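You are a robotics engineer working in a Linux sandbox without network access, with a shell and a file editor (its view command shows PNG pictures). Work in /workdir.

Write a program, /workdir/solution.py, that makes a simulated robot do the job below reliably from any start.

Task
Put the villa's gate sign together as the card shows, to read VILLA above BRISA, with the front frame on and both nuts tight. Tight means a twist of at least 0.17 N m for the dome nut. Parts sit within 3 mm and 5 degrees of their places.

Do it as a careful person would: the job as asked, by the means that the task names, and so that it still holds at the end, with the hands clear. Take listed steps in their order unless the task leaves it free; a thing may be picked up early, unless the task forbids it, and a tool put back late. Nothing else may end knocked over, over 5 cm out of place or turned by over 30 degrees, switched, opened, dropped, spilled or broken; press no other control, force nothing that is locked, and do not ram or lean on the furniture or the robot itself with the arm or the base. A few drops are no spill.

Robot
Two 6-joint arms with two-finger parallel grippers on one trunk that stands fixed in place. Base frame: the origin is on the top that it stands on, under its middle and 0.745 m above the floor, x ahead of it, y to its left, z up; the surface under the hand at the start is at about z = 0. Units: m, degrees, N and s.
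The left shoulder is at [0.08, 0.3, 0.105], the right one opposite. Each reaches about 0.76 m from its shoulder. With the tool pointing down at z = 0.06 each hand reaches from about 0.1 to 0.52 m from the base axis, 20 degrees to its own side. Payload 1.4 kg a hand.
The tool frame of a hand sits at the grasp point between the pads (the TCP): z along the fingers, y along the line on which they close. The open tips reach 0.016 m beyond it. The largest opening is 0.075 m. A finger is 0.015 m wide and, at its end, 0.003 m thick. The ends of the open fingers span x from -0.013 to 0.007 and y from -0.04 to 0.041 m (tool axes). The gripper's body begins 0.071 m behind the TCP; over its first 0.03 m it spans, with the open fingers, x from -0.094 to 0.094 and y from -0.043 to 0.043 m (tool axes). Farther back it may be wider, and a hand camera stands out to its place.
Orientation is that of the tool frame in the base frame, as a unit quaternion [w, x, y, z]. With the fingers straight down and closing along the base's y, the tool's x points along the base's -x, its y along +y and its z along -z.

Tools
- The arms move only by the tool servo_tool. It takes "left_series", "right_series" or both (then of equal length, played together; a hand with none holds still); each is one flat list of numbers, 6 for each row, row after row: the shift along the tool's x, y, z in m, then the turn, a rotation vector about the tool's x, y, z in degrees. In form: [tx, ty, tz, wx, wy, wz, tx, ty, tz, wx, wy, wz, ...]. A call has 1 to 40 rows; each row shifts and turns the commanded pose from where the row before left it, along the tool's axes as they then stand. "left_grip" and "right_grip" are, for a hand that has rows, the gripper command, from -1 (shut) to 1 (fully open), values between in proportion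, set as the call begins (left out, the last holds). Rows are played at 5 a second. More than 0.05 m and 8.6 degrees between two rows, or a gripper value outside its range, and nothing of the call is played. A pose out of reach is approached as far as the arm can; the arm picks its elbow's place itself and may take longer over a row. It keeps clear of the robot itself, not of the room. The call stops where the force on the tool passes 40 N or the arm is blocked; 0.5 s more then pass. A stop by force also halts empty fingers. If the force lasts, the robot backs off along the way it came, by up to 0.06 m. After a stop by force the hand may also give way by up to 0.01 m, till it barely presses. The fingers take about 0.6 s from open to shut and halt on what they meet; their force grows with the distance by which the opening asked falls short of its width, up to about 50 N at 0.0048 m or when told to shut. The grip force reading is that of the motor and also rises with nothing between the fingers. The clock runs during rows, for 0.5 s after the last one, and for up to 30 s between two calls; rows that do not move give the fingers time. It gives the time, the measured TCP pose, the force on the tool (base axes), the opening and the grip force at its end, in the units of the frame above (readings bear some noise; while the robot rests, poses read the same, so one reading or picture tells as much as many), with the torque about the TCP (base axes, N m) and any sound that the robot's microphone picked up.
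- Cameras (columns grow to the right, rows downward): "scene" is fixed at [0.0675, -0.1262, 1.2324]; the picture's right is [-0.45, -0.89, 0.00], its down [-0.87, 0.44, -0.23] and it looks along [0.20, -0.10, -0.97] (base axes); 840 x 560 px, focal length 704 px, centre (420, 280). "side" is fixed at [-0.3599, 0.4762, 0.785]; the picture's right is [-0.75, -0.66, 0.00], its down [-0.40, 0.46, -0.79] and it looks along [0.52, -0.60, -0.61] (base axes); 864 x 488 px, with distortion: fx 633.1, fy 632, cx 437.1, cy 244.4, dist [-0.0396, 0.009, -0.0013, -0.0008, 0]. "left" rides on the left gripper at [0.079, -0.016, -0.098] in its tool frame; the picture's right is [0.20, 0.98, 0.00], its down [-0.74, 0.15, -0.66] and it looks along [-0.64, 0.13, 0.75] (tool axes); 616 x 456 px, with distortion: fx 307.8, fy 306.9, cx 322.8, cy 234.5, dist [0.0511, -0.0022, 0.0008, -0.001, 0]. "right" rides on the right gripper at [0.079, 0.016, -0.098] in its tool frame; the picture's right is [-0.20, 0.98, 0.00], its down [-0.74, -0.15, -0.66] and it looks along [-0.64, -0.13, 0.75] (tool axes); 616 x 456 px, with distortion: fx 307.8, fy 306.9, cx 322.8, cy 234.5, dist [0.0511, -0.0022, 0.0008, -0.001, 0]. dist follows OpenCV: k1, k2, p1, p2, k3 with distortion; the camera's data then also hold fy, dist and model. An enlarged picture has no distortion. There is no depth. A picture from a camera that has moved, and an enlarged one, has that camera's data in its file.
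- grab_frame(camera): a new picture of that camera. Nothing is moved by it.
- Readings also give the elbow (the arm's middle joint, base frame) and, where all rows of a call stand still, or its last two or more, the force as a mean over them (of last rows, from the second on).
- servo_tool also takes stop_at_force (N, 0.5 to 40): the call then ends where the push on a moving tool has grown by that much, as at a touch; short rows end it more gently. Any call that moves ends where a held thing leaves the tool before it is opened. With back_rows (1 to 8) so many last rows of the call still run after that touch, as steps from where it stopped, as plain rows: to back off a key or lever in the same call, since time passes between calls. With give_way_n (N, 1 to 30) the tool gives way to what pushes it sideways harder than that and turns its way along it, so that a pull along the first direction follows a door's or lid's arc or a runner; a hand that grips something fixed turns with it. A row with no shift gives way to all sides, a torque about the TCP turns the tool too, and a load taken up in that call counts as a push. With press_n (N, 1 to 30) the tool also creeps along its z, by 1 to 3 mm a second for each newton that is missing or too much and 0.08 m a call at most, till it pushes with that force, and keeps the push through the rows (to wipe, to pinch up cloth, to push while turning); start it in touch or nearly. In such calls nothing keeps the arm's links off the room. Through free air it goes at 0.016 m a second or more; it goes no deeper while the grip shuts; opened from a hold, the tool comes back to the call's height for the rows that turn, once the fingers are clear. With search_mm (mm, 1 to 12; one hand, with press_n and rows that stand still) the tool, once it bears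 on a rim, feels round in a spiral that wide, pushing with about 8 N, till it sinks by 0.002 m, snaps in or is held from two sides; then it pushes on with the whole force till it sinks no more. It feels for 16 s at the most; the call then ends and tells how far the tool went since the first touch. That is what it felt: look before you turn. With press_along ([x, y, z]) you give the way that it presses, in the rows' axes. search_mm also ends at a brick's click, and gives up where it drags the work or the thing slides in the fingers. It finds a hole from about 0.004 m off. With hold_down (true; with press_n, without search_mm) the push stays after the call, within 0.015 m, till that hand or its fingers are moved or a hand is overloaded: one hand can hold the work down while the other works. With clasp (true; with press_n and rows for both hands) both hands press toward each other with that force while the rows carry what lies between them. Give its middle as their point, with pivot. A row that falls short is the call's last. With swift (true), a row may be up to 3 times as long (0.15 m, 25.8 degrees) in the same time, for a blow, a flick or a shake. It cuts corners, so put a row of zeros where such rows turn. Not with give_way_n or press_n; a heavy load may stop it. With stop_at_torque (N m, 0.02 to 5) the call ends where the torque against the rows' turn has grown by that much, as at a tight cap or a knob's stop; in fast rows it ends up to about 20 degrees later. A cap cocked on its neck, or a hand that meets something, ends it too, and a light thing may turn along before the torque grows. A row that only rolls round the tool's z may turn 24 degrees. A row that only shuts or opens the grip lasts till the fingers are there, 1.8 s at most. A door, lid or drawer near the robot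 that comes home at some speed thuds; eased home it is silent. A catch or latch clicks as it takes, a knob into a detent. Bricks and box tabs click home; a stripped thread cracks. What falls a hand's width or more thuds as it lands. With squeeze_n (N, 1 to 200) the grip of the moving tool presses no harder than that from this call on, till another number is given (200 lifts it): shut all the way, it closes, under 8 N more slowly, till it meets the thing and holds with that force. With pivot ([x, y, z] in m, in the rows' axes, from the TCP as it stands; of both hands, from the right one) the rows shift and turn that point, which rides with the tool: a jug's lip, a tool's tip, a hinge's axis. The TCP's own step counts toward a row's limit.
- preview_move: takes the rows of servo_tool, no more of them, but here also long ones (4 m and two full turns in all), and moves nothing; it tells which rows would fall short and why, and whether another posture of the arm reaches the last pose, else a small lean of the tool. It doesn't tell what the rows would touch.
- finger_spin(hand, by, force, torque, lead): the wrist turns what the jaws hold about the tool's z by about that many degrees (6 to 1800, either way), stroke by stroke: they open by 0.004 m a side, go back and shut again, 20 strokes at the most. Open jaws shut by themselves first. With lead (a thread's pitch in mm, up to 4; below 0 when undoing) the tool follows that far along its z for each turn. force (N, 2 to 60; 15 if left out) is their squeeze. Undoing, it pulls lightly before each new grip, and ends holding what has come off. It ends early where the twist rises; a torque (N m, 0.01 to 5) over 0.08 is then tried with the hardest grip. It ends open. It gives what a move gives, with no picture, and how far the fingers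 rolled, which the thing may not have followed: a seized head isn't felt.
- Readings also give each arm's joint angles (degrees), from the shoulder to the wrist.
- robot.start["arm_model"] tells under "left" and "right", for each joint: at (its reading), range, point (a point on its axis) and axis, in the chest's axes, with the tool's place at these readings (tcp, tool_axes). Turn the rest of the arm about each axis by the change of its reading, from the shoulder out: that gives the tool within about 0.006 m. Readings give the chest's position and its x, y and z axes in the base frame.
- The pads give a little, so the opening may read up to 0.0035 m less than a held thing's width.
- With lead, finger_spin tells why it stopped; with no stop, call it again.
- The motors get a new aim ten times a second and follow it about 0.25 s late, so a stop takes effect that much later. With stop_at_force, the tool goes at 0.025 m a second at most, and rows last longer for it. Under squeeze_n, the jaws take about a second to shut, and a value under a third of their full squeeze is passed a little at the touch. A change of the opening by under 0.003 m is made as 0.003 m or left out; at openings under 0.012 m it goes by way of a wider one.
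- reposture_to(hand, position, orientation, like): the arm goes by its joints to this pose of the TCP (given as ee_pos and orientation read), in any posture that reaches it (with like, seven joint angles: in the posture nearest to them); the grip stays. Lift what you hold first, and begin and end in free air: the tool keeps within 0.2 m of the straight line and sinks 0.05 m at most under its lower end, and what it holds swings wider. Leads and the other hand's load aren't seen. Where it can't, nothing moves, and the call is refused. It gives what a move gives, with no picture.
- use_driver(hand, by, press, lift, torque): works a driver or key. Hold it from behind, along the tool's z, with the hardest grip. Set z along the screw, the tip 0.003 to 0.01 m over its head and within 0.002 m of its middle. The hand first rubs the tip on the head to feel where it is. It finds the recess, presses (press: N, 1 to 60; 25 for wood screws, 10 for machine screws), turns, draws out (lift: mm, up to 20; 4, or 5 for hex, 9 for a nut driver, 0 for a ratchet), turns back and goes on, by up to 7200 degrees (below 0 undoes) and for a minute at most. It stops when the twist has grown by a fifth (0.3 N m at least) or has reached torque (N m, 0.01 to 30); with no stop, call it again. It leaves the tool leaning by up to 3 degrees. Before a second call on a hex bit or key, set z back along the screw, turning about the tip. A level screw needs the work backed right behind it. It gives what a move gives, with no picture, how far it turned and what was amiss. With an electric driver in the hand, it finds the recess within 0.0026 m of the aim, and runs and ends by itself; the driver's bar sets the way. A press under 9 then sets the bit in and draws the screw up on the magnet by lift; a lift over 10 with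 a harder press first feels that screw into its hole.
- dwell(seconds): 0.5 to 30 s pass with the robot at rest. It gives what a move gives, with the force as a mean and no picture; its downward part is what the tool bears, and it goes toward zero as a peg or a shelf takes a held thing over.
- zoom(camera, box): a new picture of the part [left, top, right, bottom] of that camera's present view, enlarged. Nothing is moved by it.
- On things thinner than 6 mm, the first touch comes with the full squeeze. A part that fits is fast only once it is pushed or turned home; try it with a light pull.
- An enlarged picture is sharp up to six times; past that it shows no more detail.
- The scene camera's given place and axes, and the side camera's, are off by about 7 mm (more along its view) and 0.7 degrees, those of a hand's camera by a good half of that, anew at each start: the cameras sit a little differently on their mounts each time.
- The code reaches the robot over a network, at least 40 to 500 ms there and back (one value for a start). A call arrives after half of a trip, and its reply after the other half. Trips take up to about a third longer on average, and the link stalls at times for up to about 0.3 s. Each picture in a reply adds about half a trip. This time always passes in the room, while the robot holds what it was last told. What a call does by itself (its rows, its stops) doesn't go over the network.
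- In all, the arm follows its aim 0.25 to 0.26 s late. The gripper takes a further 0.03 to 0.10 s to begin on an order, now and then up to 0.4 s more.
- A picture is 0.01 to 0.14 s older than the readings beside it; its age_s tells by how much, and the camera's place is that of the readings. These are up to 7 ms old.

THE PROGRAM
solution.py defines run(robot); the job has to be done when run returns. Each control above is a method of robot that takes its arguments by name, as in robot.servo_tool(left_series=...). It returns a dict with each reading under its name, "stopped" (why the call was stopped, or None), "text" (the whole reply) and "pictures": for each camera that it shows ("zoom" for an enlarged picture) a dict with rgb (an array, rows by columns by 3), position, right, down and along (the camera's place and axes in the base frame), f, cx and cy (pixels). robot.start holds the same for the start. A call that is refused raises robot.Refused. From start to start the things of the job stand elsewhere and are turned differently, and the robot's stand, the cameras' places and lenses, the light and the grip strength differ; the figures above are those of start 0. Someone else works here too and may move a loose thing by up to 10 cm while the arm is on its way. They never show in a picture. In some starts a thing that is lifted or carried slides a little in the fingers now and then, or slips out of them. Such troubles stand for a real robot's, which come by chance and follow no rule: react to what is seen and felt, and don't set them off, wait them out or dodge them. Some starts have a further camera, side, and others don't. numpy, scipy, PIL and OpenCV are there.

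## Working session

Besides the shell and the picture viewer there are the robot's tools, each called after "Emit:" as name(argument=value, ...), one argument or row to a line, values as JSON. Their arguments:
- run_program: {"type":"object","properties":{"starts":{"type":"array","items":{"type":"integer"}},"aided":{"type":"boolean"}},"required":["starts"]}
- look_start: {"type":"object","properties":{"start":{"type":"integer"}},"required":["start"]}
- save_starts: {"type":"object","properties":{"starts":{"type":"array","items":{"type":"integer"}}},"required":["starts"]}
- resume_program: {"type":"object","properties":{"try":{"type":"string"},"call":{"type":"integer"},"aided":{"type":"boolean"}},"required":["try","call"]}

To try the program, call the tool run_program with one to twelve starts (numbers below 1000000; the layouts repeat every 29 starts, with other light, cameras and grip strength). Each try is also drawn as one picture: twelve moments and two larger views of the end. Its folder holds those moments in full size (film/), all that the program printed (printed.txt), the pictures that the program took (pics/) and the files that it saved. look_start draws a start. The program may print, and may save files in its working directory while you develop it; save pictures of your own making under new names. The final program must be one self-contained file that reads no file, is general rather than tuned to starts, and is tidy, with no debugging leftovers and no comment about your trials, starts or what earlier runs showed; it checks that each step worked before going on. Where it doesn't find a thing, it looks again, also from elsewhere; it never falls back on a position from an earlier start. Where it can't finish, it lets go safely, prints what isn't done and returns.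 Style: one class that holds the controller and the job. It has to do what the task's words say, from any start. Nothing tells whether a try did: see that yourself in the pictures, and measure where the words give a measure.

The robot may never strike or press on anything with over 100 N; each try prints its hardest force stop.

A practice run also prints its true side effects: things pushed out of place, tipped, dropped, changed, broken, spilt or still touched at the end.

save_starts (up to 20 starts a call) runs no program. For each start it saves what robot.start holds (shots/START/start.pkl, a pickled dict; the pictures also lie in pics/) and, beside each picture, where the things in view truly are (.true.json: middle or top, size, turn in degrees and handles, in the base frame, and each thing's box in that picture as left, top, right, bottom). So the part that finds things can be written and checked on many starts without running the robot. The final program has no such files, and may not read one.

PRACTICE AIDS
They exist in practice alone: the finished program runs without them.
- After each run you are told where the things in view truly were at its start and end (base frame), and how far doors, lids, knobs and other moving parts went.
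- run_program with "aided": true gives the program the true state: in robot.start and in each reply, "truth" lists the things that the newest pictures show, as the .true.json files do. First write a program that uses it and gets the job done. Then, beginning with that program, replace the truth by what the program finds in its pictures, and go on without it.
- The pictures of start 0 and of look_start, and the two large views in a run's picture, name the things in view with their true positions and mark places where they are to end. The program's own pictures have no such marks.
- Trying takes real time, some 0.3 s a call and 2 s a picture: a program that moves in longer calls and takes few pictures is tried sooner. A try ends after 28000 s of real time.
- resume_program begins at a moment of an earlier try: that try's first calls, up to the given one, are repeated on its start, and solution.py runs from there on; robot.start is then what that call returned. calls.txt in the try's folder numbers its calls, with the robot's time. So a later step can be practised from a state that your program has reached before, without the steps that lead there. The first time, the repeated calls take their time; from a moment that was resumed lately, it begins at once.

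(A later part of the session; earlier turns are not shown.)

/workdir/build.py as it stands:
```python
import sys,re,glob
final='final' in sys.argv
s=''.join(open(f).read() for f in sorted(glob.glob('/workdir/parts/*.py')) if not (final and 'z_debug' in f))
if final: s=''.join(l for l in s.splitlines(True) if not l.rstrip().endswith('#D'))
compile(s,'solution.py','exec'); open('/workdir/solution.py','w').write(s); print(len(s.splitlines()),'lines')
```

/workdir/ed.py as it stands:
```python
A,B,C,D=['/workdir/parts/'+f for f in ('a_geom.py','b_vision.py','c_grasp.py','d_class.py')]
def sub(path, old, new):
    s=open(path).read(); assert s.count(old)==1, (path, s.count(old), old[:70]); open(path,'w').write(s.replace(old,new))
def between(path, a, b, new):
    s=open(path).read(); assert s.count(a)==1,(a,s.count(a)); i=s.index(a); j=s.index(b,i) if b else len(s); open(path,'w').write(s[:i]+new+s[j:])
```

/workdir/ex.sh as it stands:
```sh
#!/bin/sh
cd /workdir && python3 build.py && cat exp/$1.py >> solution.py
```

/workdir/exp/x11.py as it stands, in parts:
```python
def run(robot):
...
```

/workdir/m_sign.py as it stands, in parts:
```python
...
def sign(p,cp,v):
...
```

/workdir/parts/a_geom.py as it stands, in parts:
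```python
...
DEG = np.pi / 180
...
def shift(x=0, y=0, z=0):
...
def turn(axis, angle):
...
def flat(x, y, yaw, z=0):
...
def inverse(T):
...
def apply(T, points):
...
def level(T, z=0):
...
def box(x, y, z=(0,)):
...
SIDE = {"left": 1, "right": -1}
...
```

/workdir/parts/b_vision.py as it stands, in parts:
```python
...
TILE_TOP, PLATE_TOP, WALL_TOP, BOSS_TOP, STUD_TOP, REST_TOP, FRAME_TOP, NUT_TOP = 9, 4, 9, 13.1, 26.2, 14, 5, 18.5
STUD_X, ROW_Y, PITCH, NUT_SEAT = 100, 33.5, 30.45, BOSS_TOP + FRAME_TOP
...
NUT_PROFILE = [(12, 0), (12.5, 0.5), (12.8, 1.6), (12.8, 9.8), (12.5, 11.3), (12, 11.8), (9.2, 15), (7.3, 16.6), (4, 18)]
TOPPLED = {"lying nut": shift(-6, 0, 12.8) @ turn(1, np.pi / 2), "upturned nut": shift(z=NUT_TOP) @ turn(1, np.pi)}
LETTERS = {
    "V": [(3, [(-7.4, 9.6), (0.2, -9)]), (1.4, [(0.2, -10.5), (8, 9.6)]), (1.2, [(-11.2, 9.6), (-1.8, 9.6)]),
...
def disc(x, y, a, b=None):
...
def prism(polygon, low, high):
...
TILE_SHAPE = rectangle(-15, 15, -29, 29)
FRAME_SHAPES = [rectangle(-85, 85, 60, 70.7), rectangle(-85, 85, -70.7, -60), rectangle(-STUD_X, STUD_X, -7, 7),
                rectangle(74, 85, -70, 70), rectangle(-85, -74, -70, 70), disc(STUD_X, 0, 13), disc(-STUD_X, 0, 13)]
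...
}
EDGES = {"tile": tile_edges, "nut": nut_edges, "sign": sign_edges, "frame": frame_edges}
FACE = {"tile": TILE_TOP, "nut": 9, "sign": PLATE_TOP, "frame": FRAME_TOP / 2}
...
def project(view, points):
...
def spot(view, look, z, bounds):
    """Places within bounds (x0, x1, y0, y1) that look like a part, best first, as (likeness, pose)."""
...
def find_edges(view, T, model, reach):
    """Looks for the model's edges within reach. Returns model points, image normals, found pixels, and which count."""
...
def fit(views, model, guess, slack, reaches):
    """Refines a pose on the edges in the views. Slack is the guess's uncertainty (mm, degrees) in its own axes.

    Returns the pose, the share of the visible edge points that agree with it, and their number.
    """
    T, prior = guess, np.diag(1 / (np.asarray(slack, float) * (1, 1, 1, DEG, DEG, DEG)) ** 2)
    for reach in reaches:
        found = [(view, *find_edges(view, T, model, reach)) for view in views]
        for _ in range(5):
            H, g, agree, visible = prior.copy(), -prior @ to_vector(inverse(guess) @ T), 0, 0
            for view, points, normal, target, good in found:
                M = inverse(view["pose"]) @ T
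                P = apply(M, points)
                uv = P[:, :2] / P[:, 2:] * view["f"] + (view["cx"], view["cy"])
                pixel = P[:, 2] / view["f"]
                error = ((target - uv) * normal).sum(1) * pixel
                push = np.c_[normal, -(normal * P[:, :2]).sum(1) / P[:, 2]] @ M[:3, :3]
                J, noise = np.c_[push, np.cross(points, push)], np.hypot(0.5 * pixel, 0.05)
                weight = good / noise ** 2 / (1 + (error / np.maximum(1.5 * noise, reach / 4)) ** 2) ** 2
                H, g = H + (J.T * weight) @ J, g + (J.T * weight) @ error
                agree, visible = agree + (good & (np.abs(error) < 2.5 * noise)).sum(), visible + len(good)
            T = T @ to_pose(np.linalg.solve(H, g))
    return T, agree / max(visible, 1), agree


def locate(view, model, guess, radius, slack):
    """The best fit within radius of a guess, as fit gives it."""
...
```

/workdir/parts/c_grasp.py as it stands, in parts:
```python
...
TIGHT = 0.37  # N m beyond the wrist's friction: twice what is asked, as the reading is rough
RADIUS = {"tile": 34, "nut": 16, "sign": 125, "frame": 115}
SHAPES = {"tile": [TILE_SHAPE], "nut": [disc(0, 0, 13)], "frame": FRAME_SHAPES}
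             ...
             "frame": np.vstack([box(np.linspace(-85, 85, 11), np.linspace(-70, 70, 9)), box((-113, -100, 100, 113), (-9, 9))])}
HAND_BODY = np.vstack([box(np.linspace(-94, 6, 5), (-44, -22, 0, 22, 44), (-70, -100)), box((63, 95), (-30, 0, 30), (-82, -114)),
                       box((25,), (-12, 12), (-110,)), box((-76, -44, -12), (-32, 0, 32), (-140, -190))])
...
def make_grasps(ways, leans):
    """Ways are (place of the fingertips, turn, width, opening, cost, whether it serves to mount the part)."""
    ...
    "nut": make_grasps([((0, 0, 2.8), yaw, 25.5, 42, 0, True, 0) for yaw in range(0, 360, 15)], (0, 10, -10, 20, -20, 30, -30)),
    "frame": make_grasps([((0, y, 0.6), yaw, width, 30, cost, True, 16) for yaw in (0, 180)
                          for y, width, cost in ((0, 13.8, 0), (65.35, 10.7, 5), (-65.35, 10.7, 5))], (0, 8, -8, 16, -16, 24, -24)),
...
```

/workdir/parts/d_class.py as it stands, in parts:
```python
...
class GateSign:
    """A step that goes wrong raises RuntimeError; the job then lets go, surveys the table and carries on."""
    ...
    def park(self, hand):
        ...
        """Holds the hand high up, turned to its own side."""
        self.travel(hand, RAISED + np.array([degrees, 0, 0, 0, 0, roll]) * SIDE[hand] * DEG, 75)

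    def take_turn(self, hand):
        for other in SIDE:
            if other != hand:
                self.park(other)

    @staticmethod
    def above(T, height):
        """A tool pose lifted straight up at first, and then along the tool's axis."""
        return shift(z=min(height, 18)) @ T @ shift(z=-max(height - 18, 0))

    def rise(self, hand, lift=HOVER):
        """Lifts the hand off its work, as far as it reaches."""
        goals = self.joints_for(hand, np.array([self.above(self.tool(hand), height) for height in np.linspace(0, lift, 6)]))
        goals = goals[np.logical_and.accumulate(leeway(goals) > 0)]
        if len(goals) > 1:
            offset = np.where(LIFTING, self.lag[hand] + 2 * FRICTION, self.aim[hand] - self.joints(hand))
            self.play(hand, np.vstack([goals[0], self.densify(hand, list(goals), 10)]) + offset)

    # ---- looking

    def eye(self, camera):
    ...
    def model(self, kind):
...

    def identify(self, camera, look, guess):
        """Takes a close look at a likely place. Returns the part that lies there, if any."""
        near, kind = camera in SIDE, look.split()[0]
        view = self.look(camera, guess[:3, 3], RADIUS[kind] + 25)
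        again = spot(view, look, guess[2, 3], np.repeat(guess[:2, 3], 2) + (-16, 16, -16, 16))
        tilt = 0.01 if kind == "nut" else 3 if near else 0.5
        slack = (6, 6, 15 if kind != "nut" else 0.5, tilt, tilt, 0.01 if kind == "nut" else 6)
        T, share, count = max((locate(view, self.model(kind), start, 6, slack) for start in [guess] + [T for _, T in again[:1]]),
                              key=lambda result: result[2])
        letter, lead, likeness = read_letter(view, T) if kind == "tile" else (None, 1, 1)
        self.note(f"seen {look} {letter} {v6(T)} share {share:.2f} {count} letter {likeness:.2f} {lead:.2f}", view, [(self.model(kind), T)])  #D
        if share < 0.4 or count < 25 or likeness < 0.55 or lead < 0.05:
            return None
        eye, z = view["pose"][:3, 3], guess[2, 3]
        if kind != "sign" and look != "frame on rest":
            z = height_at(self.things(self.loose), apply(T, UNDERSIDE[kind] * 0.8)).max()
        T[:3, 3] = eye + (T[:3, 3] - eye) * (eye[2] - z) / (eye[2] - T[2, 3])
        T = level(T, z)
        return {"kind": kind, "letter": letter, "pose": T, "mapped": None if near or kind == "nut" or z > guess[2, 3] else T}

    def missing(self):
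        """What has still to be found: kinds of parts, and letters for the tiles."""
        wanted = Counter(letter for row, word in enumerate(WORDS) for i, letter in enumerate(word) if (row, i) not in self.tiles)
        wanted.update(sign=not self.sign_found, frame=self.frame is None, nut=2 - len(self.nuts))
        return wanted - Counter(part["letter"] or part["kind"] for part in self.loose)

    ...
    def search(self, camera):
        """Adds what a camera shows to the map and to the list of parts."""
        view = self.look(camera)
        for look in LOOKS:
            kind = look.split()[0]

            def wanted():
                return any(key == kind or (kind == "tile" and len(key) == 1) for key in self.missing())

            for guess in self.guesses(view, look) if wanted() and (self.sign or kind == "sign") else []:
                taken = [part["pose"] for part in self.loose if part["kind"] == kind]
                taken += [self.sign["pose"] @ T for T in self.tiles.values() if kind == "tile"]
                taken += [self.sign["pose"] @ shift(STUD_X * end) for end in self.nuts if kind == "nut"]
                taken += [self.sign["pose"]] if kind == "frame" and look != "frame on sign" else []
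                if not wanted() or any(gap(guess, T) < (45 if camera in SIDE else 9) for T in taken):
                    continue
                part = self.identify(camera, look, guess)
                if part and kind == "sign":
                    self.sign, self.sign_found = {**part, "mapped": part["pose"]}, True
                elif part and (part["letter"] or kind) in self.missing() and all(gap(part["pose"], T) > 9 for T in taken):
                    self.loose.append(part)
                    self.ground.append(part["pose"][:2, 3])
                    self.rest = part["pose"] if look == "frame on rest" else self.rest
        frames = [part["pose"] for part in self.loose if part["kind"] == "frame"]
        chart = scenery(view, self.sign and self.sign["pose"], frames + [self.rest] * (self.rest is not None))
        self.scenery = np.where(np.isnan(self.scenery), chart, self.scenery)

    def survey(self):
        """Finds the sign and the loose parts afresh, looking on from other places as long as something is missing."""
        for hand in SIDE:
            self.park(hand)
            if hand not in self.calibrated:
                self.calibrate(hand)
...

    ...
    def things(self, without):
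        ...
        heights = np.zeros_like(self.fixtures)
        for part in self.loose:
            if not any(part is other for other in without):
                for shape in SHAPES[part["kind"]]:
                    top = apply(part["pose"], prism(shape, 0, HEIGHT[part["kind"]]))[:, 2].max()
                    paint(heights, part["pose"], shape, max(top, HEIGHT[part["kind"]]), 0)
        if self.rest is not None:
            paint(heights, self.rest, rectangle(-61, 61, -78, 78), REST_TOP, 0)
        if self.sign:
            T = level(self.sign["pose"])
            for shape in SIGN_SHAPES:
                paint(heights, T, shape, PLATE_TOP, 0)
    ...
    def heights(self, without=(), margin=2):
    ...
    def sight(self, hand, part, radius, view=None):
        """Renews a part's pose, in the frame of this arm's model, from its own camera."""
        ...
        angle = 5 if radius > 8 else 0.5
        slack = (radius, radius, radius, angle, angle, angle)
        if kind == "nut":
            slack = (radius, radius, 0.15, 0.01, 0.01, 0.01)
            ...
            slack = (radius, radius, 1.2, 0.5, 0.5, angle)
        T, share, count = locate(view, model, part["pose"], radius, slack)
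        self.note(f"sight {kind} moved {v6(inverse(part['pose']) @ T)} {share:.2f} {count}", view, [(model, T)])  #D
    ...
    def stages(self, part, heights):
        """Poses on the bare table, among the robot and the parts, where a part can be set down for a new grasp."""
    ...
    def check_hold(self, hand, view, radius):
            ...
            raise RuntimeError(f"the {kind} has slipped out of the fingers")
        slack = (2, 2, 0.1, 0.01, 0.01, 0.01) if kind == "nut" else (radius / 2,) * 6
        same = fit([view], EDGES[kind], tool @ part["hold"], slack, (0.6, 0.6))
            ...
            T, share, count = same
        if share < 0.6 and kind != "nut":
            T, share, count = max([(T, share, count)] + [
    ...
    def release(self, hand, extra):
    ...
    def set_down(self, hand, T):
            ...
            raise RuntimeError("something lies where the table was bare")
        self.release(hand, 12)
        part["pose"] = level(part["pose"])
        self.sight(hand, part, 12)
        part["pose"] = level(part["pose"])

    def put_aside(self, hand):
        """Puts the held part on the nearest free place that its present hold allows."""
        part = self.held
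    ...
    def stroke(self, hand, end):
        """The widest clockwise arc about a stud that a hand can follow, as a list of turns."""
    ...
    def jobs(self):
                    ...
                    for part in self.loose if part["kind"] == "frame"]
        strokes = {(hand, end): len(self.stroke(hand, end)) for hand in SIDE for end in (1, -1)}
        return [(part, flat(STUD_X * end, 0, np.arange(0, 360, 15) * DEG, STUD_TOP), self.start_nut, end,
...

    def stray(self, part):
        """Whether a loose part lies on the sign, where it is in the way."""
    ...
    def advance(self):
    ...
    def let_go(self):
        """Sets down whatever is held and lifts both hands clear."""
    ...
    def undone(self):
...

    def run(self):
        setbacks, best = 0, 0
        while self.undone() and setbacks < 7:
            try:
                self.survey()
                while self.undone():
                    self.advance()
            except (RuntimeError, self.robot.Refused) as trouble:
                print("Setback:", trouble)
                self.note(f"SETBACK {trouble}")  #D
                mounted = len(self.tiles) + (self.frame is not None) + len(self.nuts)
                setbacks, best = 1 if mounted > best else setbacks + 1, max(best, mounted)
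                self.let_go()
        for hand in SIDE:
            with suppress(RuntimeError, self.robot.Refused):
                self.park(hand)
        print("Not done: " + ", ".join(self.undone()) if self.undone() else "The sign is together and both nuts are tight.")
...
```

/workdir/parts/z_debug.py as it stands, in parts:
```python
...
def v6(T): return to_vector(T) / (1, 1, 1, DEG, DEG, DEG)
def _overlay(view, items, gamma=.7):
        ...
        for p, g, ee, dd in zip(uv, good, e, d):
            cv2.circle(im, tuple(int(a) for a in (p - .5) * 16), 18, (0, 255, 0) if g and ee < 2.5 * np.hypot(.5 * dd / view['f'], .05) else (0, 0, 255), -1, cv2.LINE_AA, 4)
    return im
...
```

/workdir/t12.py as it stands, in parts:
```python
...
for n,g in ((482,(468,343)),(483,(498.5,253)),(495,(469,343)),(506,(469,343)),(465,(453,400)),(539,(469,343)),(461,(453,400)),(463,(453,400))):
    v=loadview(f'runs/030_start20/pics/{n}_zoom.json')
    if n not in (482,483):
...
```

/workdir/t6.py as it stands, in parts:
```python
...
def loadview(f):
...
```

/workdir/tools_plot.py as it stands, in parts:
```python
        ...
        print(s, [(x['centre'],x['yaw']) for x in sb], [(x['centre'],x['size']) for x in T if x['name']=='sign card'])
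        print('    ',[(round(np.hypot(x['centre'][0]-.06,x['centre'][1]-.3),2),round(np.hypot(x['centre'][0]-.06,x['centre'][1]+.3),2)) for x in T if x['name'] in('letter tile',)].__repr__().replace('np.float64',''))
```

View /workdir/view/a.png

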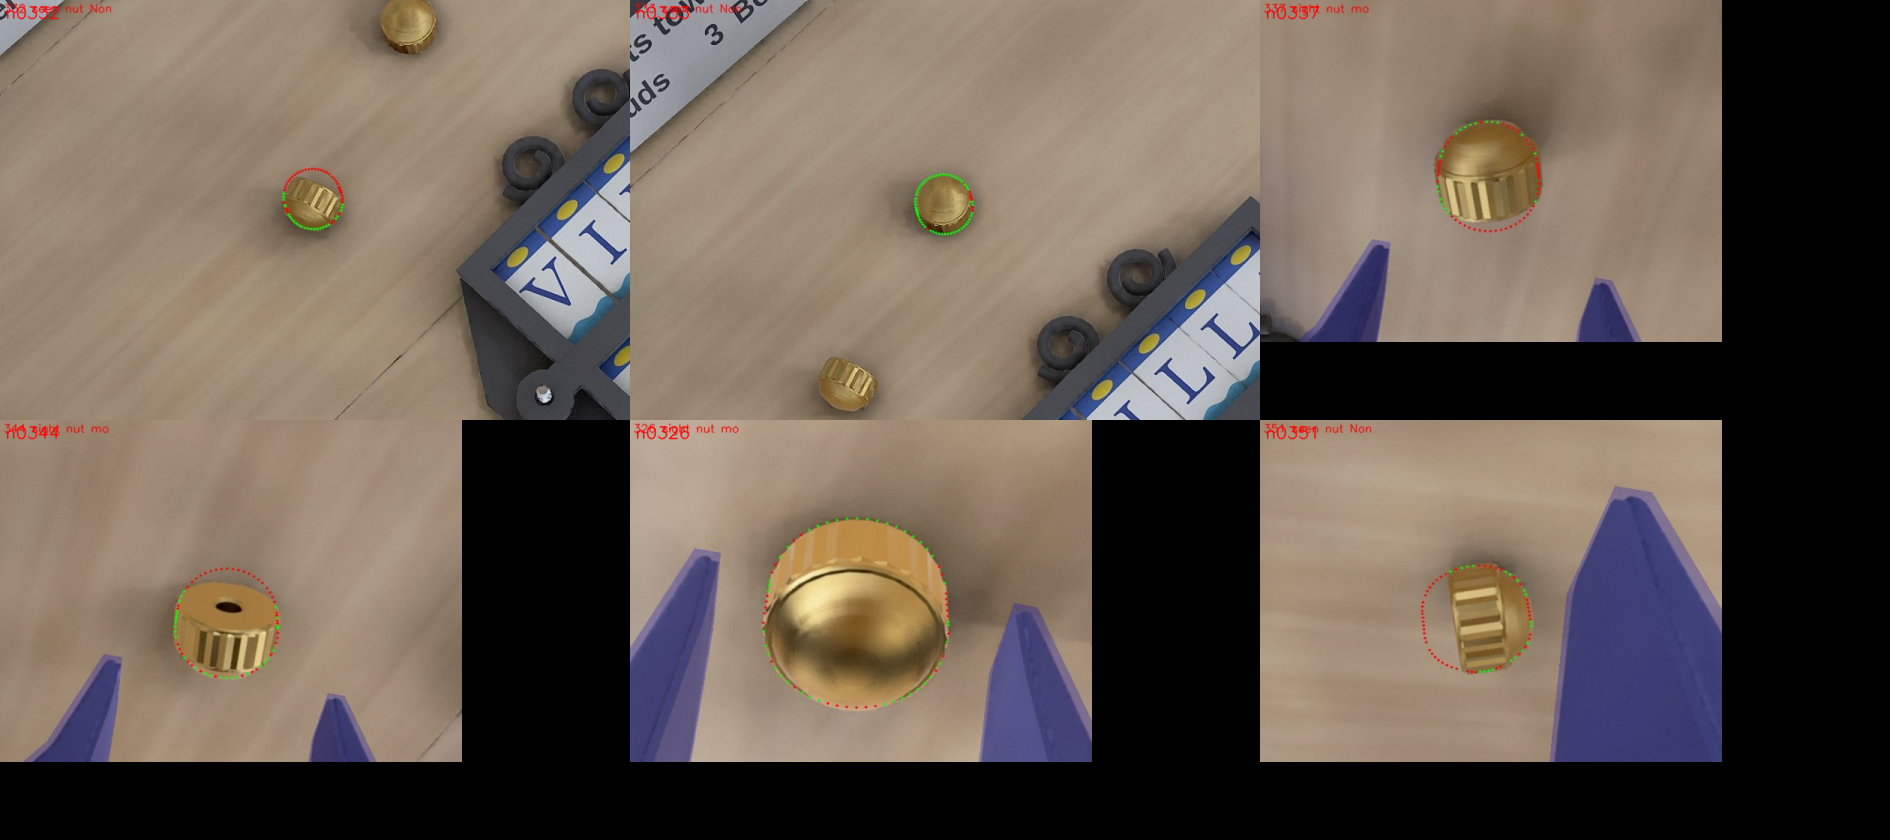

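```bash
cd /workdir && cat >> t6.py <<'EOF'
def zoomfile(run,call):
    calls=[int(l.split()[0]) for l in open(f'runs/{run}/calls.txt') if 'zoom' in l and l.split()[0].isdigit()]
    return sorted(glob.glob(f'runs/{run}/pics/*_zoom.json'),key=lambda f:int(f.split('/')[-1].split('_')[0]))[calls.index(call)]
EOF
sed -i "s#loadview(f'runs/030_start20/pics/{n}_zoom.json')#loadview(zoomfile('030_start20',n))#" t12.py; python3 t12.py 2>&1 | sed 's/np.float64//g;s/np.int64//g' | head -30
```

```text
482 0.3s [((0.69), (47), 'lying nut', 90), ((0.65), (44), 'lying nut', 135), ((0.49), (33), 'lying nut', 180), ((0.43), (29), 'lying nut', 45)] [((0.41), (28), 'nut'), ((0.34), (31), 'upturned nut')] [465.47 345.14  -0.1   -0.     0.   105.77]
483 0.3s [((0.91), (62), 'nut', 0), ((0.68), (63), 'upturned nut', 0), ((0.65), (44), 'lying nut', 0), ((0.57), (52), 'lying nut', 315)] [((0.91), (62), 'nut'), ((0.68), (63), 'upturned nut')] [498.51 253.27  -0.1   -0.     0.    -0.  ]
495 0.3s [((0.69), (47), 'lying nut', 90), ((0.65), (44), 'lying nut', 135), ((0.38), (26), 'nut', 0), ((0.37), (25), 'lying nut', 45)] [((0.38), (26), 'nut'), ((0.32), (29), 'upturned nut')] [461.83 352.68  -0.22  -0.     0.   110.15]
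506 0.3s [((0.57), (52), 'lying nut', 90), ((0.51), (35), 'lying nut', 270), ((0.38), (26), 'nut', 0), ((0.37), (25), 'lying nut', 315)] [((0.38), (26), 'nut'), ((0.32), (29), 'upturned nut')] [468.86 363.6    0.37  -0.     0.   106.92]
465 0.4s [((0.65), (44), 'nut', 0), ((0.47), (43), 'upturned nut', 0), ((0.44), (30), 'lying nut', 90), ((0.37), (25), 'lying nut', 135)] [((0.65), (44), 'nut'), ((0.47), (43), 'upturned nut')] [447.93 410.27   3.1   -0.    -0.    -0.  ]
539 0.3s [((0.59), (40), 'lying nut', 135), ((0.54), (37), 'lying nut', 90), ((0.34), (23), 'nut', 0), ((0.28), (19), 'lying nut', 180)] [((0.34), (23), 'nut'), ((0.28), (26), 'upturned nut')] [477.56 353.7    3.25   0.    -0.   110.38]
461 0.3s [((0.68), (46), 'nut', 0), ((0.49), (45), 'upturned nut', 0), ((0.4), (27), 'lying nut', 180), ((0.38), (26), 'lying nut', 90)] [((0.68), (46), 'nut'), ((0.49), (45), 'upturned nut')] [448.77 410.31   3.18  -0.    -0.    -0.  ]
463 0.4s [((0.68), (46), 'nut', 0), ((0.52), (48), 'upturned nut', 0), ((0.43), (29), 'lying nut', 270), ((0.41), (28), 'lying nut', 135)] [((0.68), (46), 'nut'), ((0.52), (48), 'upturned nut')] [448.86 410.5    3.19  -0.    -0.     0.  ]
```

View /workdir/view/a.png

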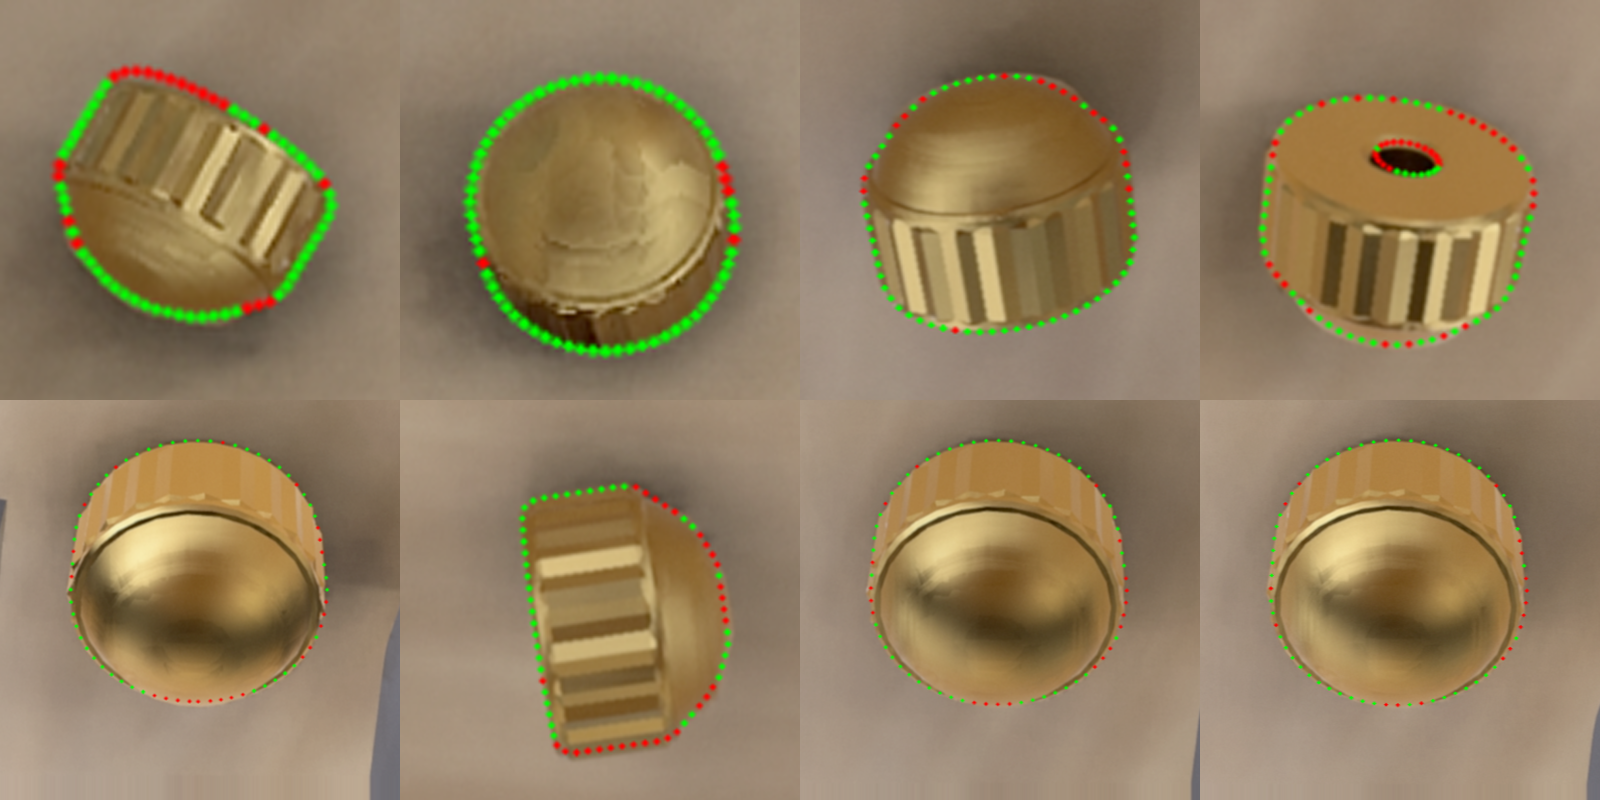

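```bash
cd /workdir && cat > t13.py <<'EOF'
from t6 import *
V=[]
for n,g,kind in ((482,(468,343),1),(483,(498.5,253),0),(495,(469,343),1),(506,(469,343),1),(465,(453,400),0),(539,(469,343),1),(461,(453,400),0),(463,(453,400),0),(535,(469,343),1),(571,(498,253),0),(575,(498,253),0),(567,(498,253),0)):
    v=loadview(zoomfile('030_start20',n))
    if n not in (482,483):
        c=spot(v,'nut',0,np.repeat(g,2)+(-50,50,-50,50)); g=c[0][1][:2,3]
    m=partial(nut_edges,rest=TOPPLED['lying nut'] if kind else np.eye(4))
    T,sh,c=locate(v,m,flat(*g,108*DEG),6,(6,6,10,3,3,30 if kind else .01)); V.append((n,v,m,T,kind))
def prof(p):
    R,top,rb,zb,za,e=p
    return [(R-.7,0),(R,.7),(R,top-.6),(R-.6,top)]+[(rb*np.cos(t)**e,zb+(za-zb)*np.sin(t)**e) for t in np.array([12,28,44,60,76])*DEG]
def score(P,show=False):
    S.NUT_PROFILE=P; E=[]
    for n,v,m,T,kind in V:
        T,sh,c=fit([v],m,T,(3,3,1.5,2,2,10 if kind else .01),(1,.6))
        pts,nn,tg,good=find_edges(v,T,m,.8); uv,d=project(v,apply(T,pts)); e=np.abs(((tg-uv)*nn).sum(1)*d/v['f']); e[~good]=1
        E.append(np.mean(np.minimum(e,.5)))
        if show: print(n,round(sh,2),end='; ')
    return np.mean(E)
print(score(S.NUT_PROFILE,True))
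p=np.array([12.8,11.3,12,11,18.5,1.]); best=score(prof(p)); 
for it in range(3):
  for i,s in enumerate(np.array([.1,.3,.2,.4,.2,.08])/(1+it*.5)):
    for sg in (1,-1):
        while True:
            q=p.copy(); q[i]+=sg*s; c=score(prof(q))
            if c<best: best,p=c,q
            else: break
  print(best,p)
print(np.round(prof(p),1).tolist()); score(prof(p),True)
EOF
python3 t13.py 2>&1 | head -20
```

```text
482 0.88; 483 0.87; 495 0.68; 506 0.64; 465 0.63; 539 0.68; 461 0.78; 463 0.75; 535 0.75; 571 0.74; 575 0.81; 567 0.76; 0.16176264354833103
0.1543001718140983 [12.9  11.3  11.4  11.   18.5   1.16]
0.1543001718140983 [12.9  11.3  11.4  11.   18.5   1.16]
0.15297919740389804 [12.9 11.3 11.4 11.  18.5  1.2]
[[12.2, 0.0], [12.9, 0.7], [12.9, 10.7], [12.3, 11.3], [11.1, 12.1], [9.8, 14.0], [7.7, 15.8], [5.0, 17.3], [2.1, 18.2]]
482 0.79; 483 0.91; 495 0.66; 506 0.67; 465 0.6; 539 0.65; 461 0.69; 463 0.74; 535 0.74; 571 0.78; 575 0.74; 567 0.76; 
```

```bash
cd /workdir && cat > /tmp/e.py <<'EOF'
from ed import *
sub(B, "np.hypot(0.5 * pixel, 0.05)", "np.hypot(0.5 * pixel, 0.1)")
sub('/workdir/parts/z_debug.py', "view['f'], .05)", "view['f'], .1)")
sub(B, '''EDGES = {"tile": tile_edges, "nut": nut_edges, "sign": sign_edges, "frame": frame_edges}''',
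 '''EDGES = {"tile": tile_edges, "sign": sign_edges, "frame": frame_edges,
         **{kind: partial(nut_edges, rest=rest) for kind, rest in NUTS.items()}}''')
sub(B, '''TOPPLED = {"lying nut": shift(-6, 0, 12.8) @ turn(1, np.pi / 2), "upturned nut": shift(z=NUT_TOP) @ turn(1, np.pi)}
''', '''# The ways in which a nut can rest, and how far it must be tipped from a wrong one to fall into the next better.
NUTS = {"nut": np.eye(4), "lying nut": shift(-6, 0, 12.8) @ turn(1, np.pi / 2), "upturned nut": shift(z=NUT_TOP) @ turn(1, np.pi)}
TIPPING = {"lying nut": shift(z=4.8) @ turn(1, -60 * DEG), "upturned nut": shift(z=12) @ turn(1, 84 * DEG)}
''')
between(C, 'RADIUS = {', 'HAND_BODY = ', '''RADIUS = {"tile": 34, "sign": 125, "frame": 115, **dict.fromkeys(NUTS, 16)}
SHAPES = {"tile": [TILE_SHAPE], "frame": FRAME_SHAPES, **dict.fromkeys(NUTS, [disc(0, 0, 13)])}
HEIGHT = {"tile": TILE_TOP, "frame": FRAME_TOP, **dict.fromkeys(NUTS, NUT_TOP), "lying nut": 25.6}
UNDERSIDE = {"tile": box((-15, 0, 15), (-29, -10, 10, 29)), **dict.fromkeys(NUTS, prism(disc(0, 0, 13)[::3], 0, 0)),
             "frame": np.vstack([box(np.linspace(-85, 85, 11), np.linspace(-70, 70, 9)), box((-113, -100, 100, 113), (-9, 9))])}
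''')
sub(C, '''    "frame": make_grasps(''', '''    "lying nut": make_grasps([((0, 0, 6.5), yaw, 25.5, 42, 0, True, 90) for yaw in (0, 180)], (0, 12, -12, 24, -24, 30, -30, 36, -36)),
    "upturned nut": make_grasps([((0, 0, 9), yaw, 25.5, 42, 0, True, 90) for yaw in range(0, 360, 30)], (0, 20, -20, 41, -41)),
    "frame": make_grasps(''')
between(D, '''        tilt = 0.01 if kind == "nut" else 3 if near else 0.5
''', '''        letter, lead, likeness = read''', '''        starts = [(kind, T) for T in [guess] + [T for _, T in again[:1]]]
        if kind == "nut":
            T = starts[-1][1]
            starts += [("upturned nut", T)] + [("lying nut", T @ turn(2, yaw * DEG)) for yaw in range(0, 360, 30)]
        tilt = 3 if near else 0.5
        fits = [(kind, *locate(view, self.model(kind), T, 6, self.slack(kind, 6, 15, tilt, 6))) for kind, T in starts]
        kind, T, share, count = max(fits, key=lambda result: result[2] * result[3])
''')
sub(D, '''    def identify(self, camera, look, guess):''', '''    @staticmethod
    def slack(kind, aside, up, tilt, yaw):
        """How far a fit may leave its guess. A nut is too small and too round to tell its own height and tilt."""
        if kind in NUTS:
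            up, tilt, yaw = 0.15, 0.01, 5 * yaw if kind == "lying nut" else 0.01
        return aside, aside, up, tilt, tilt, yaw

    def identify(self, camera, look, guess):''')
sub(D, '''None if near or kind == "nut" or z''', '''None if near or kind in NUTS or z''')
sub(D, '''Counter(part["letter"] or part["kind"] for part in self.loose)''', '''Counter(part["letter"] or part["kind"].split()[-1] for part in self.loose)''')
sub(D, '''for part in self.loose if part["kind"] == kind]''', '''for part in self.loose if part["kind"].endswith(kind)]''')
between(D, '''        slack = (radius, radius, radius, angle, angle, angle)
''', '''        T, share, count = locate(view, model, part["pose"], radius, slack)''', '''        up, tilt = (1.2, 0.5) if kind == "sign" and radius < 30 else (radius, angle)
''')
sub(D, '''locate(view, model, part["pose"], radius, slack)''', '''locate(view, model, part["pose"], radius, self.slack(kind, radius, up, tilt, angle))''')
sub(D, '''slack = (2, 2, 0.1, 0.01, 0.01, 0.01) if kind == "nut" else (radius / 2,) * 6''', '''slack = self.slack(kind, *[radius / 2] * 4)''')
sub(D, '''if share < 0.6 and kind != "nut":''', '''if share < 0.6 and kind not in NUTS:''')
sub(D, '''        self.release(hand, 12)
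        part["pose"] = level(part["pose"])
        self.sight(hand, part, 12)
        part["pose"] = level(part["pose"])
''', '''        self.release(hand, 12)
        if part["kind"] in TIPPING:
            return self.survey()
        part["pose"] = level(part["pose"])
        self.sight(hand, part, 12)
        part["pose"] = level(part["pose"])
''')
between(D, '''        strokes = {(hand, end)''', '''    def stray(''', '''        for part in self.loose:
            if part["kind"] in TIPPING:
                places = inverse(self.sign["pose"]) @ self.stages(part, self.heights([part]))[::7] @ TIPPING[part["kind"]]
                return [(part, places, None, None, dict.fromkeys(SIDE, 0))]
        strokes = {(hand, end): len(self.stroke(hand, end)) for hand in SIDE for end in (1, -1)}
        return [(part, flat(STUD_X * end, 0, np.arange(0, 360, 15) * DEG, STUD_TOP), self.start_nut, end,
                 {hand: 300 / strokes[hand, end] - 10 if strokes[hand, end] > 9 else np.inf for hand in SIDE})
                for part in self.loose if part["kind"] == "nut" for end in (1, -1) if end not in self.nuts]

''')
sub(D, '''        if final:
            finish(''', '''        if final and finish:
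            finish(''')
between(D, '''    def run(self):
''', '''        for hand in SIDE:
            with suppress(RuntimeError, self.robot.Refused):
                self.park(hand)''', '''    def run(self):
        """Works on until the job is done, or until many moves and setbacks have brought no headway."""
        best, idle, surveyed = 0, 0, False
        while self.undone() and idle < 60:
            try:
                self.advance() if surveyed else self.survey()
                idle, surveyed = idle + 1, True
            except (RuntimeError, self.robot.Refused) as trouble:
                print("Setback:", trouble)
                self.note(f"SETBACK {trouble}")  #D
                idle, surveyed = idle + 5, False
                self.let_go()
            mounted = len(self.tiles) + (self.frame is not None) + len(self.nuts) + sum(self.nuts.values())
            if mounted > best:
                best, idle = mounted, 0
''')
EOF
PYTHONPATH=. python3 /tmp/e.py; python3 build.py; cat exp/x11.py; ls runs/030_start20/state04*
```

```text
1635 lines

def run(robot):
    g = GateSign(robot)
    for _ in range(3):
        g.advance()
        if len(g.tiles) > 3: break
runs/030_start20/state0422.pkl
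runs/030_start20/state0455.pkl
runs/030_start20/state0489.pkl
```

```bash
cd /workdir && cat > exp/x13.py <<'EOF'

def run(robot):
    g = GateSign(robot); g.surveys = 0; del g.survey; g.verbose = True
    def show(): print([(p['kind'], np.round(v6(p['pose'])[[0, 1, 5]])) for p in g.loose])
    g.survey(); show()
    keep = TIPPING['lying nut']; TIPPING['lying nut'] = shift(z=6.2) @ turn(1, 60 * DEG)
    for _ in range(10):
        n = g.surveys
        try: g.advance()
        except RuntimeError as e: print('trouble', e); g.let_go(); g.survey()
        show()
        if g.surveys > n: TIPPING['lying nut'] = keep
        if all(p['kind'] == 'nut' for p in g.loose): break
EOF
./ex.sh x13; echo "/workdir/runs/030_start20 489" > resume.txt
```

```text
1635 lines
```

Emit:
resume_program(
  try="030_start20",
  call=489,
)

```text
start 20: the program ran to its end; ended at 1046 s after 202 calls; force stops 0; side effects: none; picture: runs/035_start20/film.png
truly, at the start (base frame, m): letter tile middle [0.327, -0.06, 0.005], turned 153.0 degrees; letter tile middle [0.157, 0.291, 0.005], turned -175.0 degrees; letter tile middle [0.265, -0.142, 0.005], turned 1.0 degrees; letter tile middle [0.277, 0.485, 0.005], turned -10.0 degrees; letter tile middle [0.222, -0.045, 0.005], turned -104.0 degrees; letter tile middle [0.385, 0.51, 0.005], turned 53.0 degrees; letter tile middle [0.102, 0.115, 0.005], turned -132.0 degrees; letter tile middle [0.151, 0.198, 0.005], turned -118.0 degrees; letter tile middle [0.488, 0.35, 0.005], turned 97.0 degrees; letter tile middle [0.079, 0.491, 0.005], turned 129.0 degrees; front frame middle [0.482, -0.057, 0.017], turned -79.0 degrees; dome nut middle [0.495, 0.264, 0.009], turned -40.0 degrees; dome nut middle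 [0.45, 0.411, 0.009], turned -106.0 degrees; clay flower pot middle [0.405, -0.27, 0.038], turned -90.0 degrees; sign back middle [0.334, 0.25, 0.013], turned -90.0 degrees; frame rest middle [0.482, -0.057, 0.007], turned -79.0 degrees
truly, at the end (base frame, m): letter tile middle [0.354, 0.311, 0.009], turned -90.0 degrees; letter tile middle [0.287, 0.25, 0.009], turned -90.0 degrees; letter tile middle [0.354, 0.249, 0.009], turned -90.0 degrees; letter tile middle [0.354, 0.219, 0.009], turned -90.0 degrees; letter tile middle [0.354, 0.189, 0.009], turned -90.0 degrees; letter tile middle [0.286, 0.311, 0.009], turned -90.0 degrees; letter tile middle [0.287, 0.281, 0.009], turned -90.0 degrees; letter tile middle [0.354, 0.279, 0.009], turned -90.0 degrees; letter tile middle [0.286, 0.219, 0.009], turned -90.0 degrees; letter tile middle [0.286, 0.189, 0.009], turned -90.0 degrees; front frame middle [0.32, 0.25, 0.016], turned -90.0 degrees; dome nut middle [0.495, 0.264, 0.009], turned -40.0 degrees; dome nut middle [0.221, -0.088, 0.009], turned -39.0 degrees
[('lying nut', array([465., 345., 105.])), ('nut', array([498., 253.,  -0.]))]
== lying nut None at [465. 345.   0. 105.] left cost 9.2 grasp 25.5 4.0 to None
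[('lying nut', array([244., -54.,  93.])), ('nut', array([498., 253.,  -0.]))]
== lying nut None at [244. -54.   0.  93.] left cost 8.7 grasp 25.5 4.0 to None
trouble the lying nut is not where it was
[('lying nut', array([245., -54.,  93.])), ('nut', array([498., 253.,  -0.]))]
== lying nut None at [245. -54.   0.  93.] right cost 12.4 grasp 25.5 0.0 to [225. -65. 120.]
trouble the lying nut is not where it was
[('lying nut', array([244., -54.,  93.])), ('nut', array([498., 253.,  -0.]))]
== lying nut None at [244. -54.   0.  93.] left cost 12.7 grasp 25.5 0.0 to [ 255.  -65. -150.]
trouble the lying nut is not seen in the fingers
[('nut', array([498., 253.,  -0.])), ('upturned nut', array([224., -35.,  -0.]))]
== upturned nut None at [224. -35.   0.  -0.] right cost 20.1 grasp 25.5 0.0 to [225. -95. -60.]
[('nut', array([498., 253.,   0.])), ('upturned nut', array([226., -97.,  -0.]))]
== upturned nut None at [226. -97.   0.  -0.] right cost 19.8 grasp 25.5 0.0 to [225. -95. -60.]
[('nut', array([498., 253.,  -0.])), ('upturned nut', array([226., -96.,   0.]))]
== upturned nut None at [226. -96.   0.   0.] right cost 19.8 grasp 25.5 0.0 to [225. -95. -60.]
[('nut', array([498., 253.,  -0.])), ('upturned nut', array([227., -97.,  -0.]))]
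== upturned nut None at [227. -97.   0.  -0.] right cost 19.8 grasp 25.5 0.0 to [225. -95. -60.]
[('nut', array([498., 253.,  -0.])), ('nut', array([ 228., -101.,   -0.]))]
```

```bash
cd /workdir && grep -v "lag \|routes\|seen tile" runs/035_start20/trace.txt | cut -c1-150 | head -120
```

```text
496 690s [337] seen sign None [326.37 237.62  -8.39   0.16  -0.17 -89.85] share 0.92 406 letter 1.00 1.00
497 690s [338] seen nut None [465.41 345.13  -0.01  -0.     0.   105.48] share 0.76 52 letter 1.00 1.00
498 690s [339] seen nut None [498.46 253.3   -0.01  -0.     0.    -0.  ] share 0.93 63 letter 1.00 1.00
498 690s [340] survey: missing {}
498 690s == lying nut None at [465. 345.   0. 105.] left cost 9.2 grasp 25.5 4.0 to None
502 701s [342] sight lying nut moved [ 2.23 -0.98 -0.66 -0.   -0.    3.48] 0.74 50
504 704s [343] sight lying nut moved [ 0.44  0.07  0.03 -0.   -0.    0.35] 0.68 46
504 704s hover 15: miss 2.24 [-1.93 -0.01 -1.16 -0.05  0.25  0.3 ]
506 706s [344] sight lying nut moved [-0.25 -0.23  0.11  0.    0.   -0.77] 0.66 45
506 706s hover 15: miss 1.31 [ 0.51  1.24 -2.16  0.29 -0.03 -0.72]
507 709s sunk to [ 0.61  0.13  1.44  0.11 -0.32 -0.83]
509 711s [345] grip moved it [ 0.95 -0.35 -2.25  0.07 -2.45  0.17] 0.75; planned [-0.11 -0.09 -1.29  0.33 -2.6  -0.72]
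509 711s gripped 22.4 force 49.7
511 713s [347] hold lying nut changed [-0.52 -0.08  0.02 -0.   -0.   -0.32] 0.75 30
515 725s sunk to [-3.92 -0.4  -1.57  0.1  -0.67  0.09]
522 740s [348] seen sign None [326.35 237.62  -8.34   0.16  -0.16 -89.84] share 0.93 408 letter 1.00 1.00
523 740s [349] seen nut None [244.47 -54.14  -0.     0.    -0.    93.45] share 0.66 45 letter 1.00 1.00
524 740s [350] seen nut None [498.46 253.3   -0.01  -0.     0.    -0.  ] share 0.93 63 letter 1.00 1.00
524 740s [351] survey: missing {}
524 740s == lying nut None at [244. -54.   0.  93.] left cost 8.7 grasp 25.5 4.0 to None
529 753s [353] sight lying nut moved [-2.44  0.62  1.31  0.    0.   -3.03] 0.40 27
534 764s [354] seen sign None [326.37 237.61  -8.41   0.16  -0.17 -89.85] share 0.92 405 letter 1.00 1.00
535 764s [355] seen nut None [244.48 -54.06   0.13   0.    -0.    92.66] share 0.65 44 letter 1.00 1.00
536 764s [356] seen nut None [498.45 253.3   -0.01  -0.     0.    -0.  ] share 0.94 64 letter 1.00 1.00
536 764s [357] survey: missing {}
536 764s == lying nut None at [245. -54.   0.  93.] right cost 12.4 grasp 25.5 0.0 to [225. -65. 120.]
541 777s [359] sight lying nut moved [ 2.85  0.64  0.87  0.    0.   -2.26] 0.53 36
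543 779s [360] sight lying nut moved [ 0.08  0.22  0.3  -0.   -0.   -1.65] 0.35 32
549 792s [361] seen sign None [326.36 237.62  -8.39   0.15  -0.17 -89.86] share 0.91 401 letter 1.00 1.00
550 792s [362] seen nut None [244.47 -54.06   0.13   0.    -0.    93.03] share 0.65 44 letter 1.00 1.00
551 792s [363] seen nut None [498.46 253.3   -0.01  -0.     0.    -0.  ] share 0.85 58 letter 1.00 1.00
551 792s [364] survey: missing {}
551 792s == lying nut None at [244. -54.   0.  93.] left cost 12.7 grasp 25.5 0.0 to [ 255.  -65. -150.]
556 806s [366] sight lying nut moved [-2.19  0.93  1.74 -0.   -0.   -0.49] 0.68 46
558 808s [367] sight lying nut moved [ 0.9   0.06 -0.63  0.    0.   -1.35] 0.50 34
558 808s hover 15: miss 0.78 [ 0.77  0.15 -1.36  0.11  0.15 -1.15]
559 810s sunk to [ 0.08  1.26 -0.4  -0.05 -0.17 -1.15]
561 812s [368] grip moved it [-2.11 -1.35 -0.63  0.67 10.13  4.93] 0.79; planned [-2.83  0.23  1.27  0.9   9.86  3.64]
561 812s gripped 22.7 force 49.9
563 815s [370] hold lying nut changed [-1.33  0.18  0.9  -0.   -0.   20.52] 0.34 14
566 819s ODD {} stopped in row 9 (left hand): the held thing left the tool; the commanded pose is now the measured one
571 829s sunk to [-1.31 -0.33  0.11 -0.02  0.21 -0.06]
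578 843s [371] seen sign None [326.35 237.62  -8.32   0.16  -0.15 -89.86] share 0.92 404 letter 1.00 1.00
579 843s [372] seen nut None [498.46 253.3   -0.01  -0.     0.     0.  ] share 0.90 61 letter 1.00 1.00
580 843s [373] seen nut None [225.59 -37.95   0.01   0.     0.    -0.  ] share 0.79 54 letter 1.00 1.00
580 843s [374] survey: missing {}
582 843s [375] seen sign None [326.36 237.61  -8.38   0.16  -0.16 -89.84] share 0.91 401 letter 1.00 1.00
583 843s [376] seen nut None [498.46 253.29  -0.01  -0.     0.    -0.  ] share 0.91 62 letter 1.00 1.00
584 843s [377] seen nut None [224.19 -34.8    0.15  -0.    -0.    -0.  ] share 0.70 64 letter 1.00 1.00
584 843s [378] survey: missing {}
584 843s == upturned nut None at [224. -35.   0.  -0.] right cost 20.1 grasp 25.5 0.0 to [225. -95. -60.]
589 860s [380] sight upturned nut moved [-0.45  2.95  1.72  0.    0.   -0.  ] 0.75 69
591 863s [381] sight upturned nut moved [-0.84 -0.06  0.18  0.    0.    0.  ] 0.80 74
591 863s hover 15: miss 1.25 [ 1.25 -0.06  2.12 -0.23  0.01 -0.01]
593 865s [382] sight upturned nut moved [0.23 0.07 0.13 0.   0.   0.  ] 0.79 73
593 865s hover 15: miss 1.18 [-0.65 -0.99 -1.19  0.14  0.04  0.1 ]
594 867s sunk to [-0.42  1.46  0.81  0.03  0.07  0.1 ]
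596 869s [383] grip moved it [-1.27 -1.31  0.39  1.26  2.78 -0.12] 0.74; planned [-0.39  0.2   1.58  1.38  2.83 -0.02]
596 869s gripped 23.8 force 50.4
598 872s [385] hold upturned nut changed [-0.42  0.24  0.46  0.    0.    0.  ] 0.59 41
602 881s sunk to [-0.21  1.3  -2.32 -0.05 -0.19  0.04]
609 895s [386] seen sign None [326.41 237.56  -8.61   0.15  -0.21 -89.86] share 0.92 404 letter 1.00 1.00
610 895s [387] seen nut None [498.45 253.29  -0.01  -0.     0.     0.  ] share 0.91 62 letter 1.00 1.00
611 895s [388] seen nut None [225.81 -97.11   0.01  -0.    -0.    -0.  ] share 0.71 65 letter 1.00 1.00
611 895s [389] survey: missing {}
611 895s == upturned nut None at [226. -97.   0.  -0.] right cost 19.8 grasp 25.5 0.0 to [225. -95. -60.]
616 910s [391] sight upturned nut moved [-0.93  2.19  1.59  0.    0.   -0.  ] 0.77 71
618 912s [392] sight upturned nut moved [-0.48 -0.03  0.02  0.    0.   -0.  ] 0.74 68
618 912s hover 15: miss 0.84 [-0.84 -0.06  0.17  0.02  0.21  0.1 ]
619 914s sunk to [-0.59 -0.74 -1.72 -0.09  0.23  0.1 ]
621 917s [393] sight upturned nut moved [ 0.03  0.13 -0.03  0.    0.   -0.  ] 0.76 70
621 917s hover 15: miss 0.32 [-0.22  0.09 -0.8   0.18 -0.09 -0.01]
622 920s sunk to [-0.17 -0.48 -0.94 -0.12  0.11 -0.12]
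624 921s [394] grip moved it [-0.67  0.96 -0.15  1.79  1.46  0.03] 0.82; planned [-0.61  0.58 -0.27  1.82  1.41 -0.09]
624 921s gripped 23.4 force 50.5
626 924s [396] hold upturned nut changed [-0.13  0.07  0.1   0.    0.    0.  ] 0.73 48
630 933s sunk to [-1.07  1.03 -3.35  0.19 -0.11 -0.45]
637 948s [397] seen sign None [326.38 237.59  -8.44   0.16  -0.17 -89.85] share 0.92 404 letter 1.00 1.00
638 948s [398] seen nut None [498.46 253.3   -0.01  -0.     0.    -0.  ] share 0.91 62 letter 1.00 1.00
639 948s [399] seen nut None [226.16 -96.18   0.01  -0.     0.     0.  ] share 0.67 62 letter 1.00 1.00
639 948s [400] survey: missing {}
639 948s == upturned nut None at [226. -96.   0.   0.] right cost 19.8 grasp 25.5 0.0 to [225. -95. -60.]
644 962s [402] sight upturned nut moved [-0.89  2.54  1.64  0.    0.   -0.  ] 0.77 71
646 965s [403] sight upturned nut moved [-0.47 -0.21  0.02  0.    0.   -0.  ] 0.80 74
646 965s hover 15: miss 1.25 [-1.04  0.7  -1.54  0.13  0.18 -0.01]
648 967s [404] sight upturned nut moved [-0.12 -0.05  0.17  0.    0.   -0.  ] 0.83 76
648 967s hover 15: miss 1.34 [-1.33  0.16 -0.3   0.02  0.21 -0.12]
649 969s sunk to [-1.34  1.06  1.07 -0.2   0.27 -0.13]
651 971s [405] grip moved it [-1.17 -0.28  0.05  1.    2.26  0.46] 0.74; planned [ 0.4  -0.19  1.12  1.35  2.5   0.2 ]
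651 971s gripped 22.4 force 50.4
653 974s [407] hold upturned nut changed [ 0.42 -0.19  0.13  0.    0.    0.  ] 0.56 36
657 983s sunk to [-0.36  0.42 -2.08  0.19 -0.11 -0.13]
664 997s [408] seen sign None [326.36 237.62  -8.35   0.16  -0.16 -89.85] share 0.94 412 letter 1.00 1.00
665 997s [409] seen nut None [498.46 253.29  -0.01  -0.     0.    -0.  ] share 0.91 62 letter 1.00 1.00
666 997s [410] seen nut None [226.91 -96.77   0.29  -0.    -0.    -0.  ] share 0.74 68 letter 1.00 1.00
666 997s [411] survey: missing {}
666 997s == upturned nut None at [227. -97.   0.  -0.] right cost 19.8 grasp 25.5 0.0 to [225. -95. -60.]
671 1012s [413] sight upturned nut moved [-0.83  2.2   1.62  0.    0.   -0.  ] 0.74 68
673 1014s [414] sight upturned nut moved [-0.54 -0.11  0.23  0.    0.   -0.  ] 0.78 72
673 1014s hover 15: miss 0.46 [-0.41 -0.21  0.75  0.07 -0.06  0.1 ]
674 1016s sunk to [-0.35 -0.13 -0.12  0.06 -0.06  0.1 ]
676 1018s [415] grip moved it [-1.19  0.67 -0.65  1.16  2.46  0.48] 0.70; planned [-0.82  0.5   0.3   1.18  2.4   0.47]
676 1018s gripped 23.8 force 49.9
678 1021s [417] hold upturned nut changed [-0.3   0.15  0.46  0.    0.    0.  ] 0.77 53
682 1030s sunk to [-0.37  1.17 -3.34  0.2   0.05  0.03]
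689 1044s [418] seen sign None [326.34 237.63  -8.29   0.16  -0.16 -89.84] share 0.92 405 letter 1.00 1.00
690 1044s [419] seen nut None [498.46 253.29  -0.01  -0.    -0.    -0.  ] share 0.90 61 letter 1.00 1.00
691 1044s [420] seen nut None [ 227.69 -100.07    1.25   -0.      0.     -0.  ] share 0.82 56 letter 1.00 1.00
691 1044s [421] survey: missing {}
```

```bash
cd /workdir && python3 mont.py view/a.png 4 0.6 $(for n in 349 353 360 367 368 370 373 377 380 385 388 420; do echo runs/035_start20/n0$n.jpg; done)
```

```text
(no output)
```

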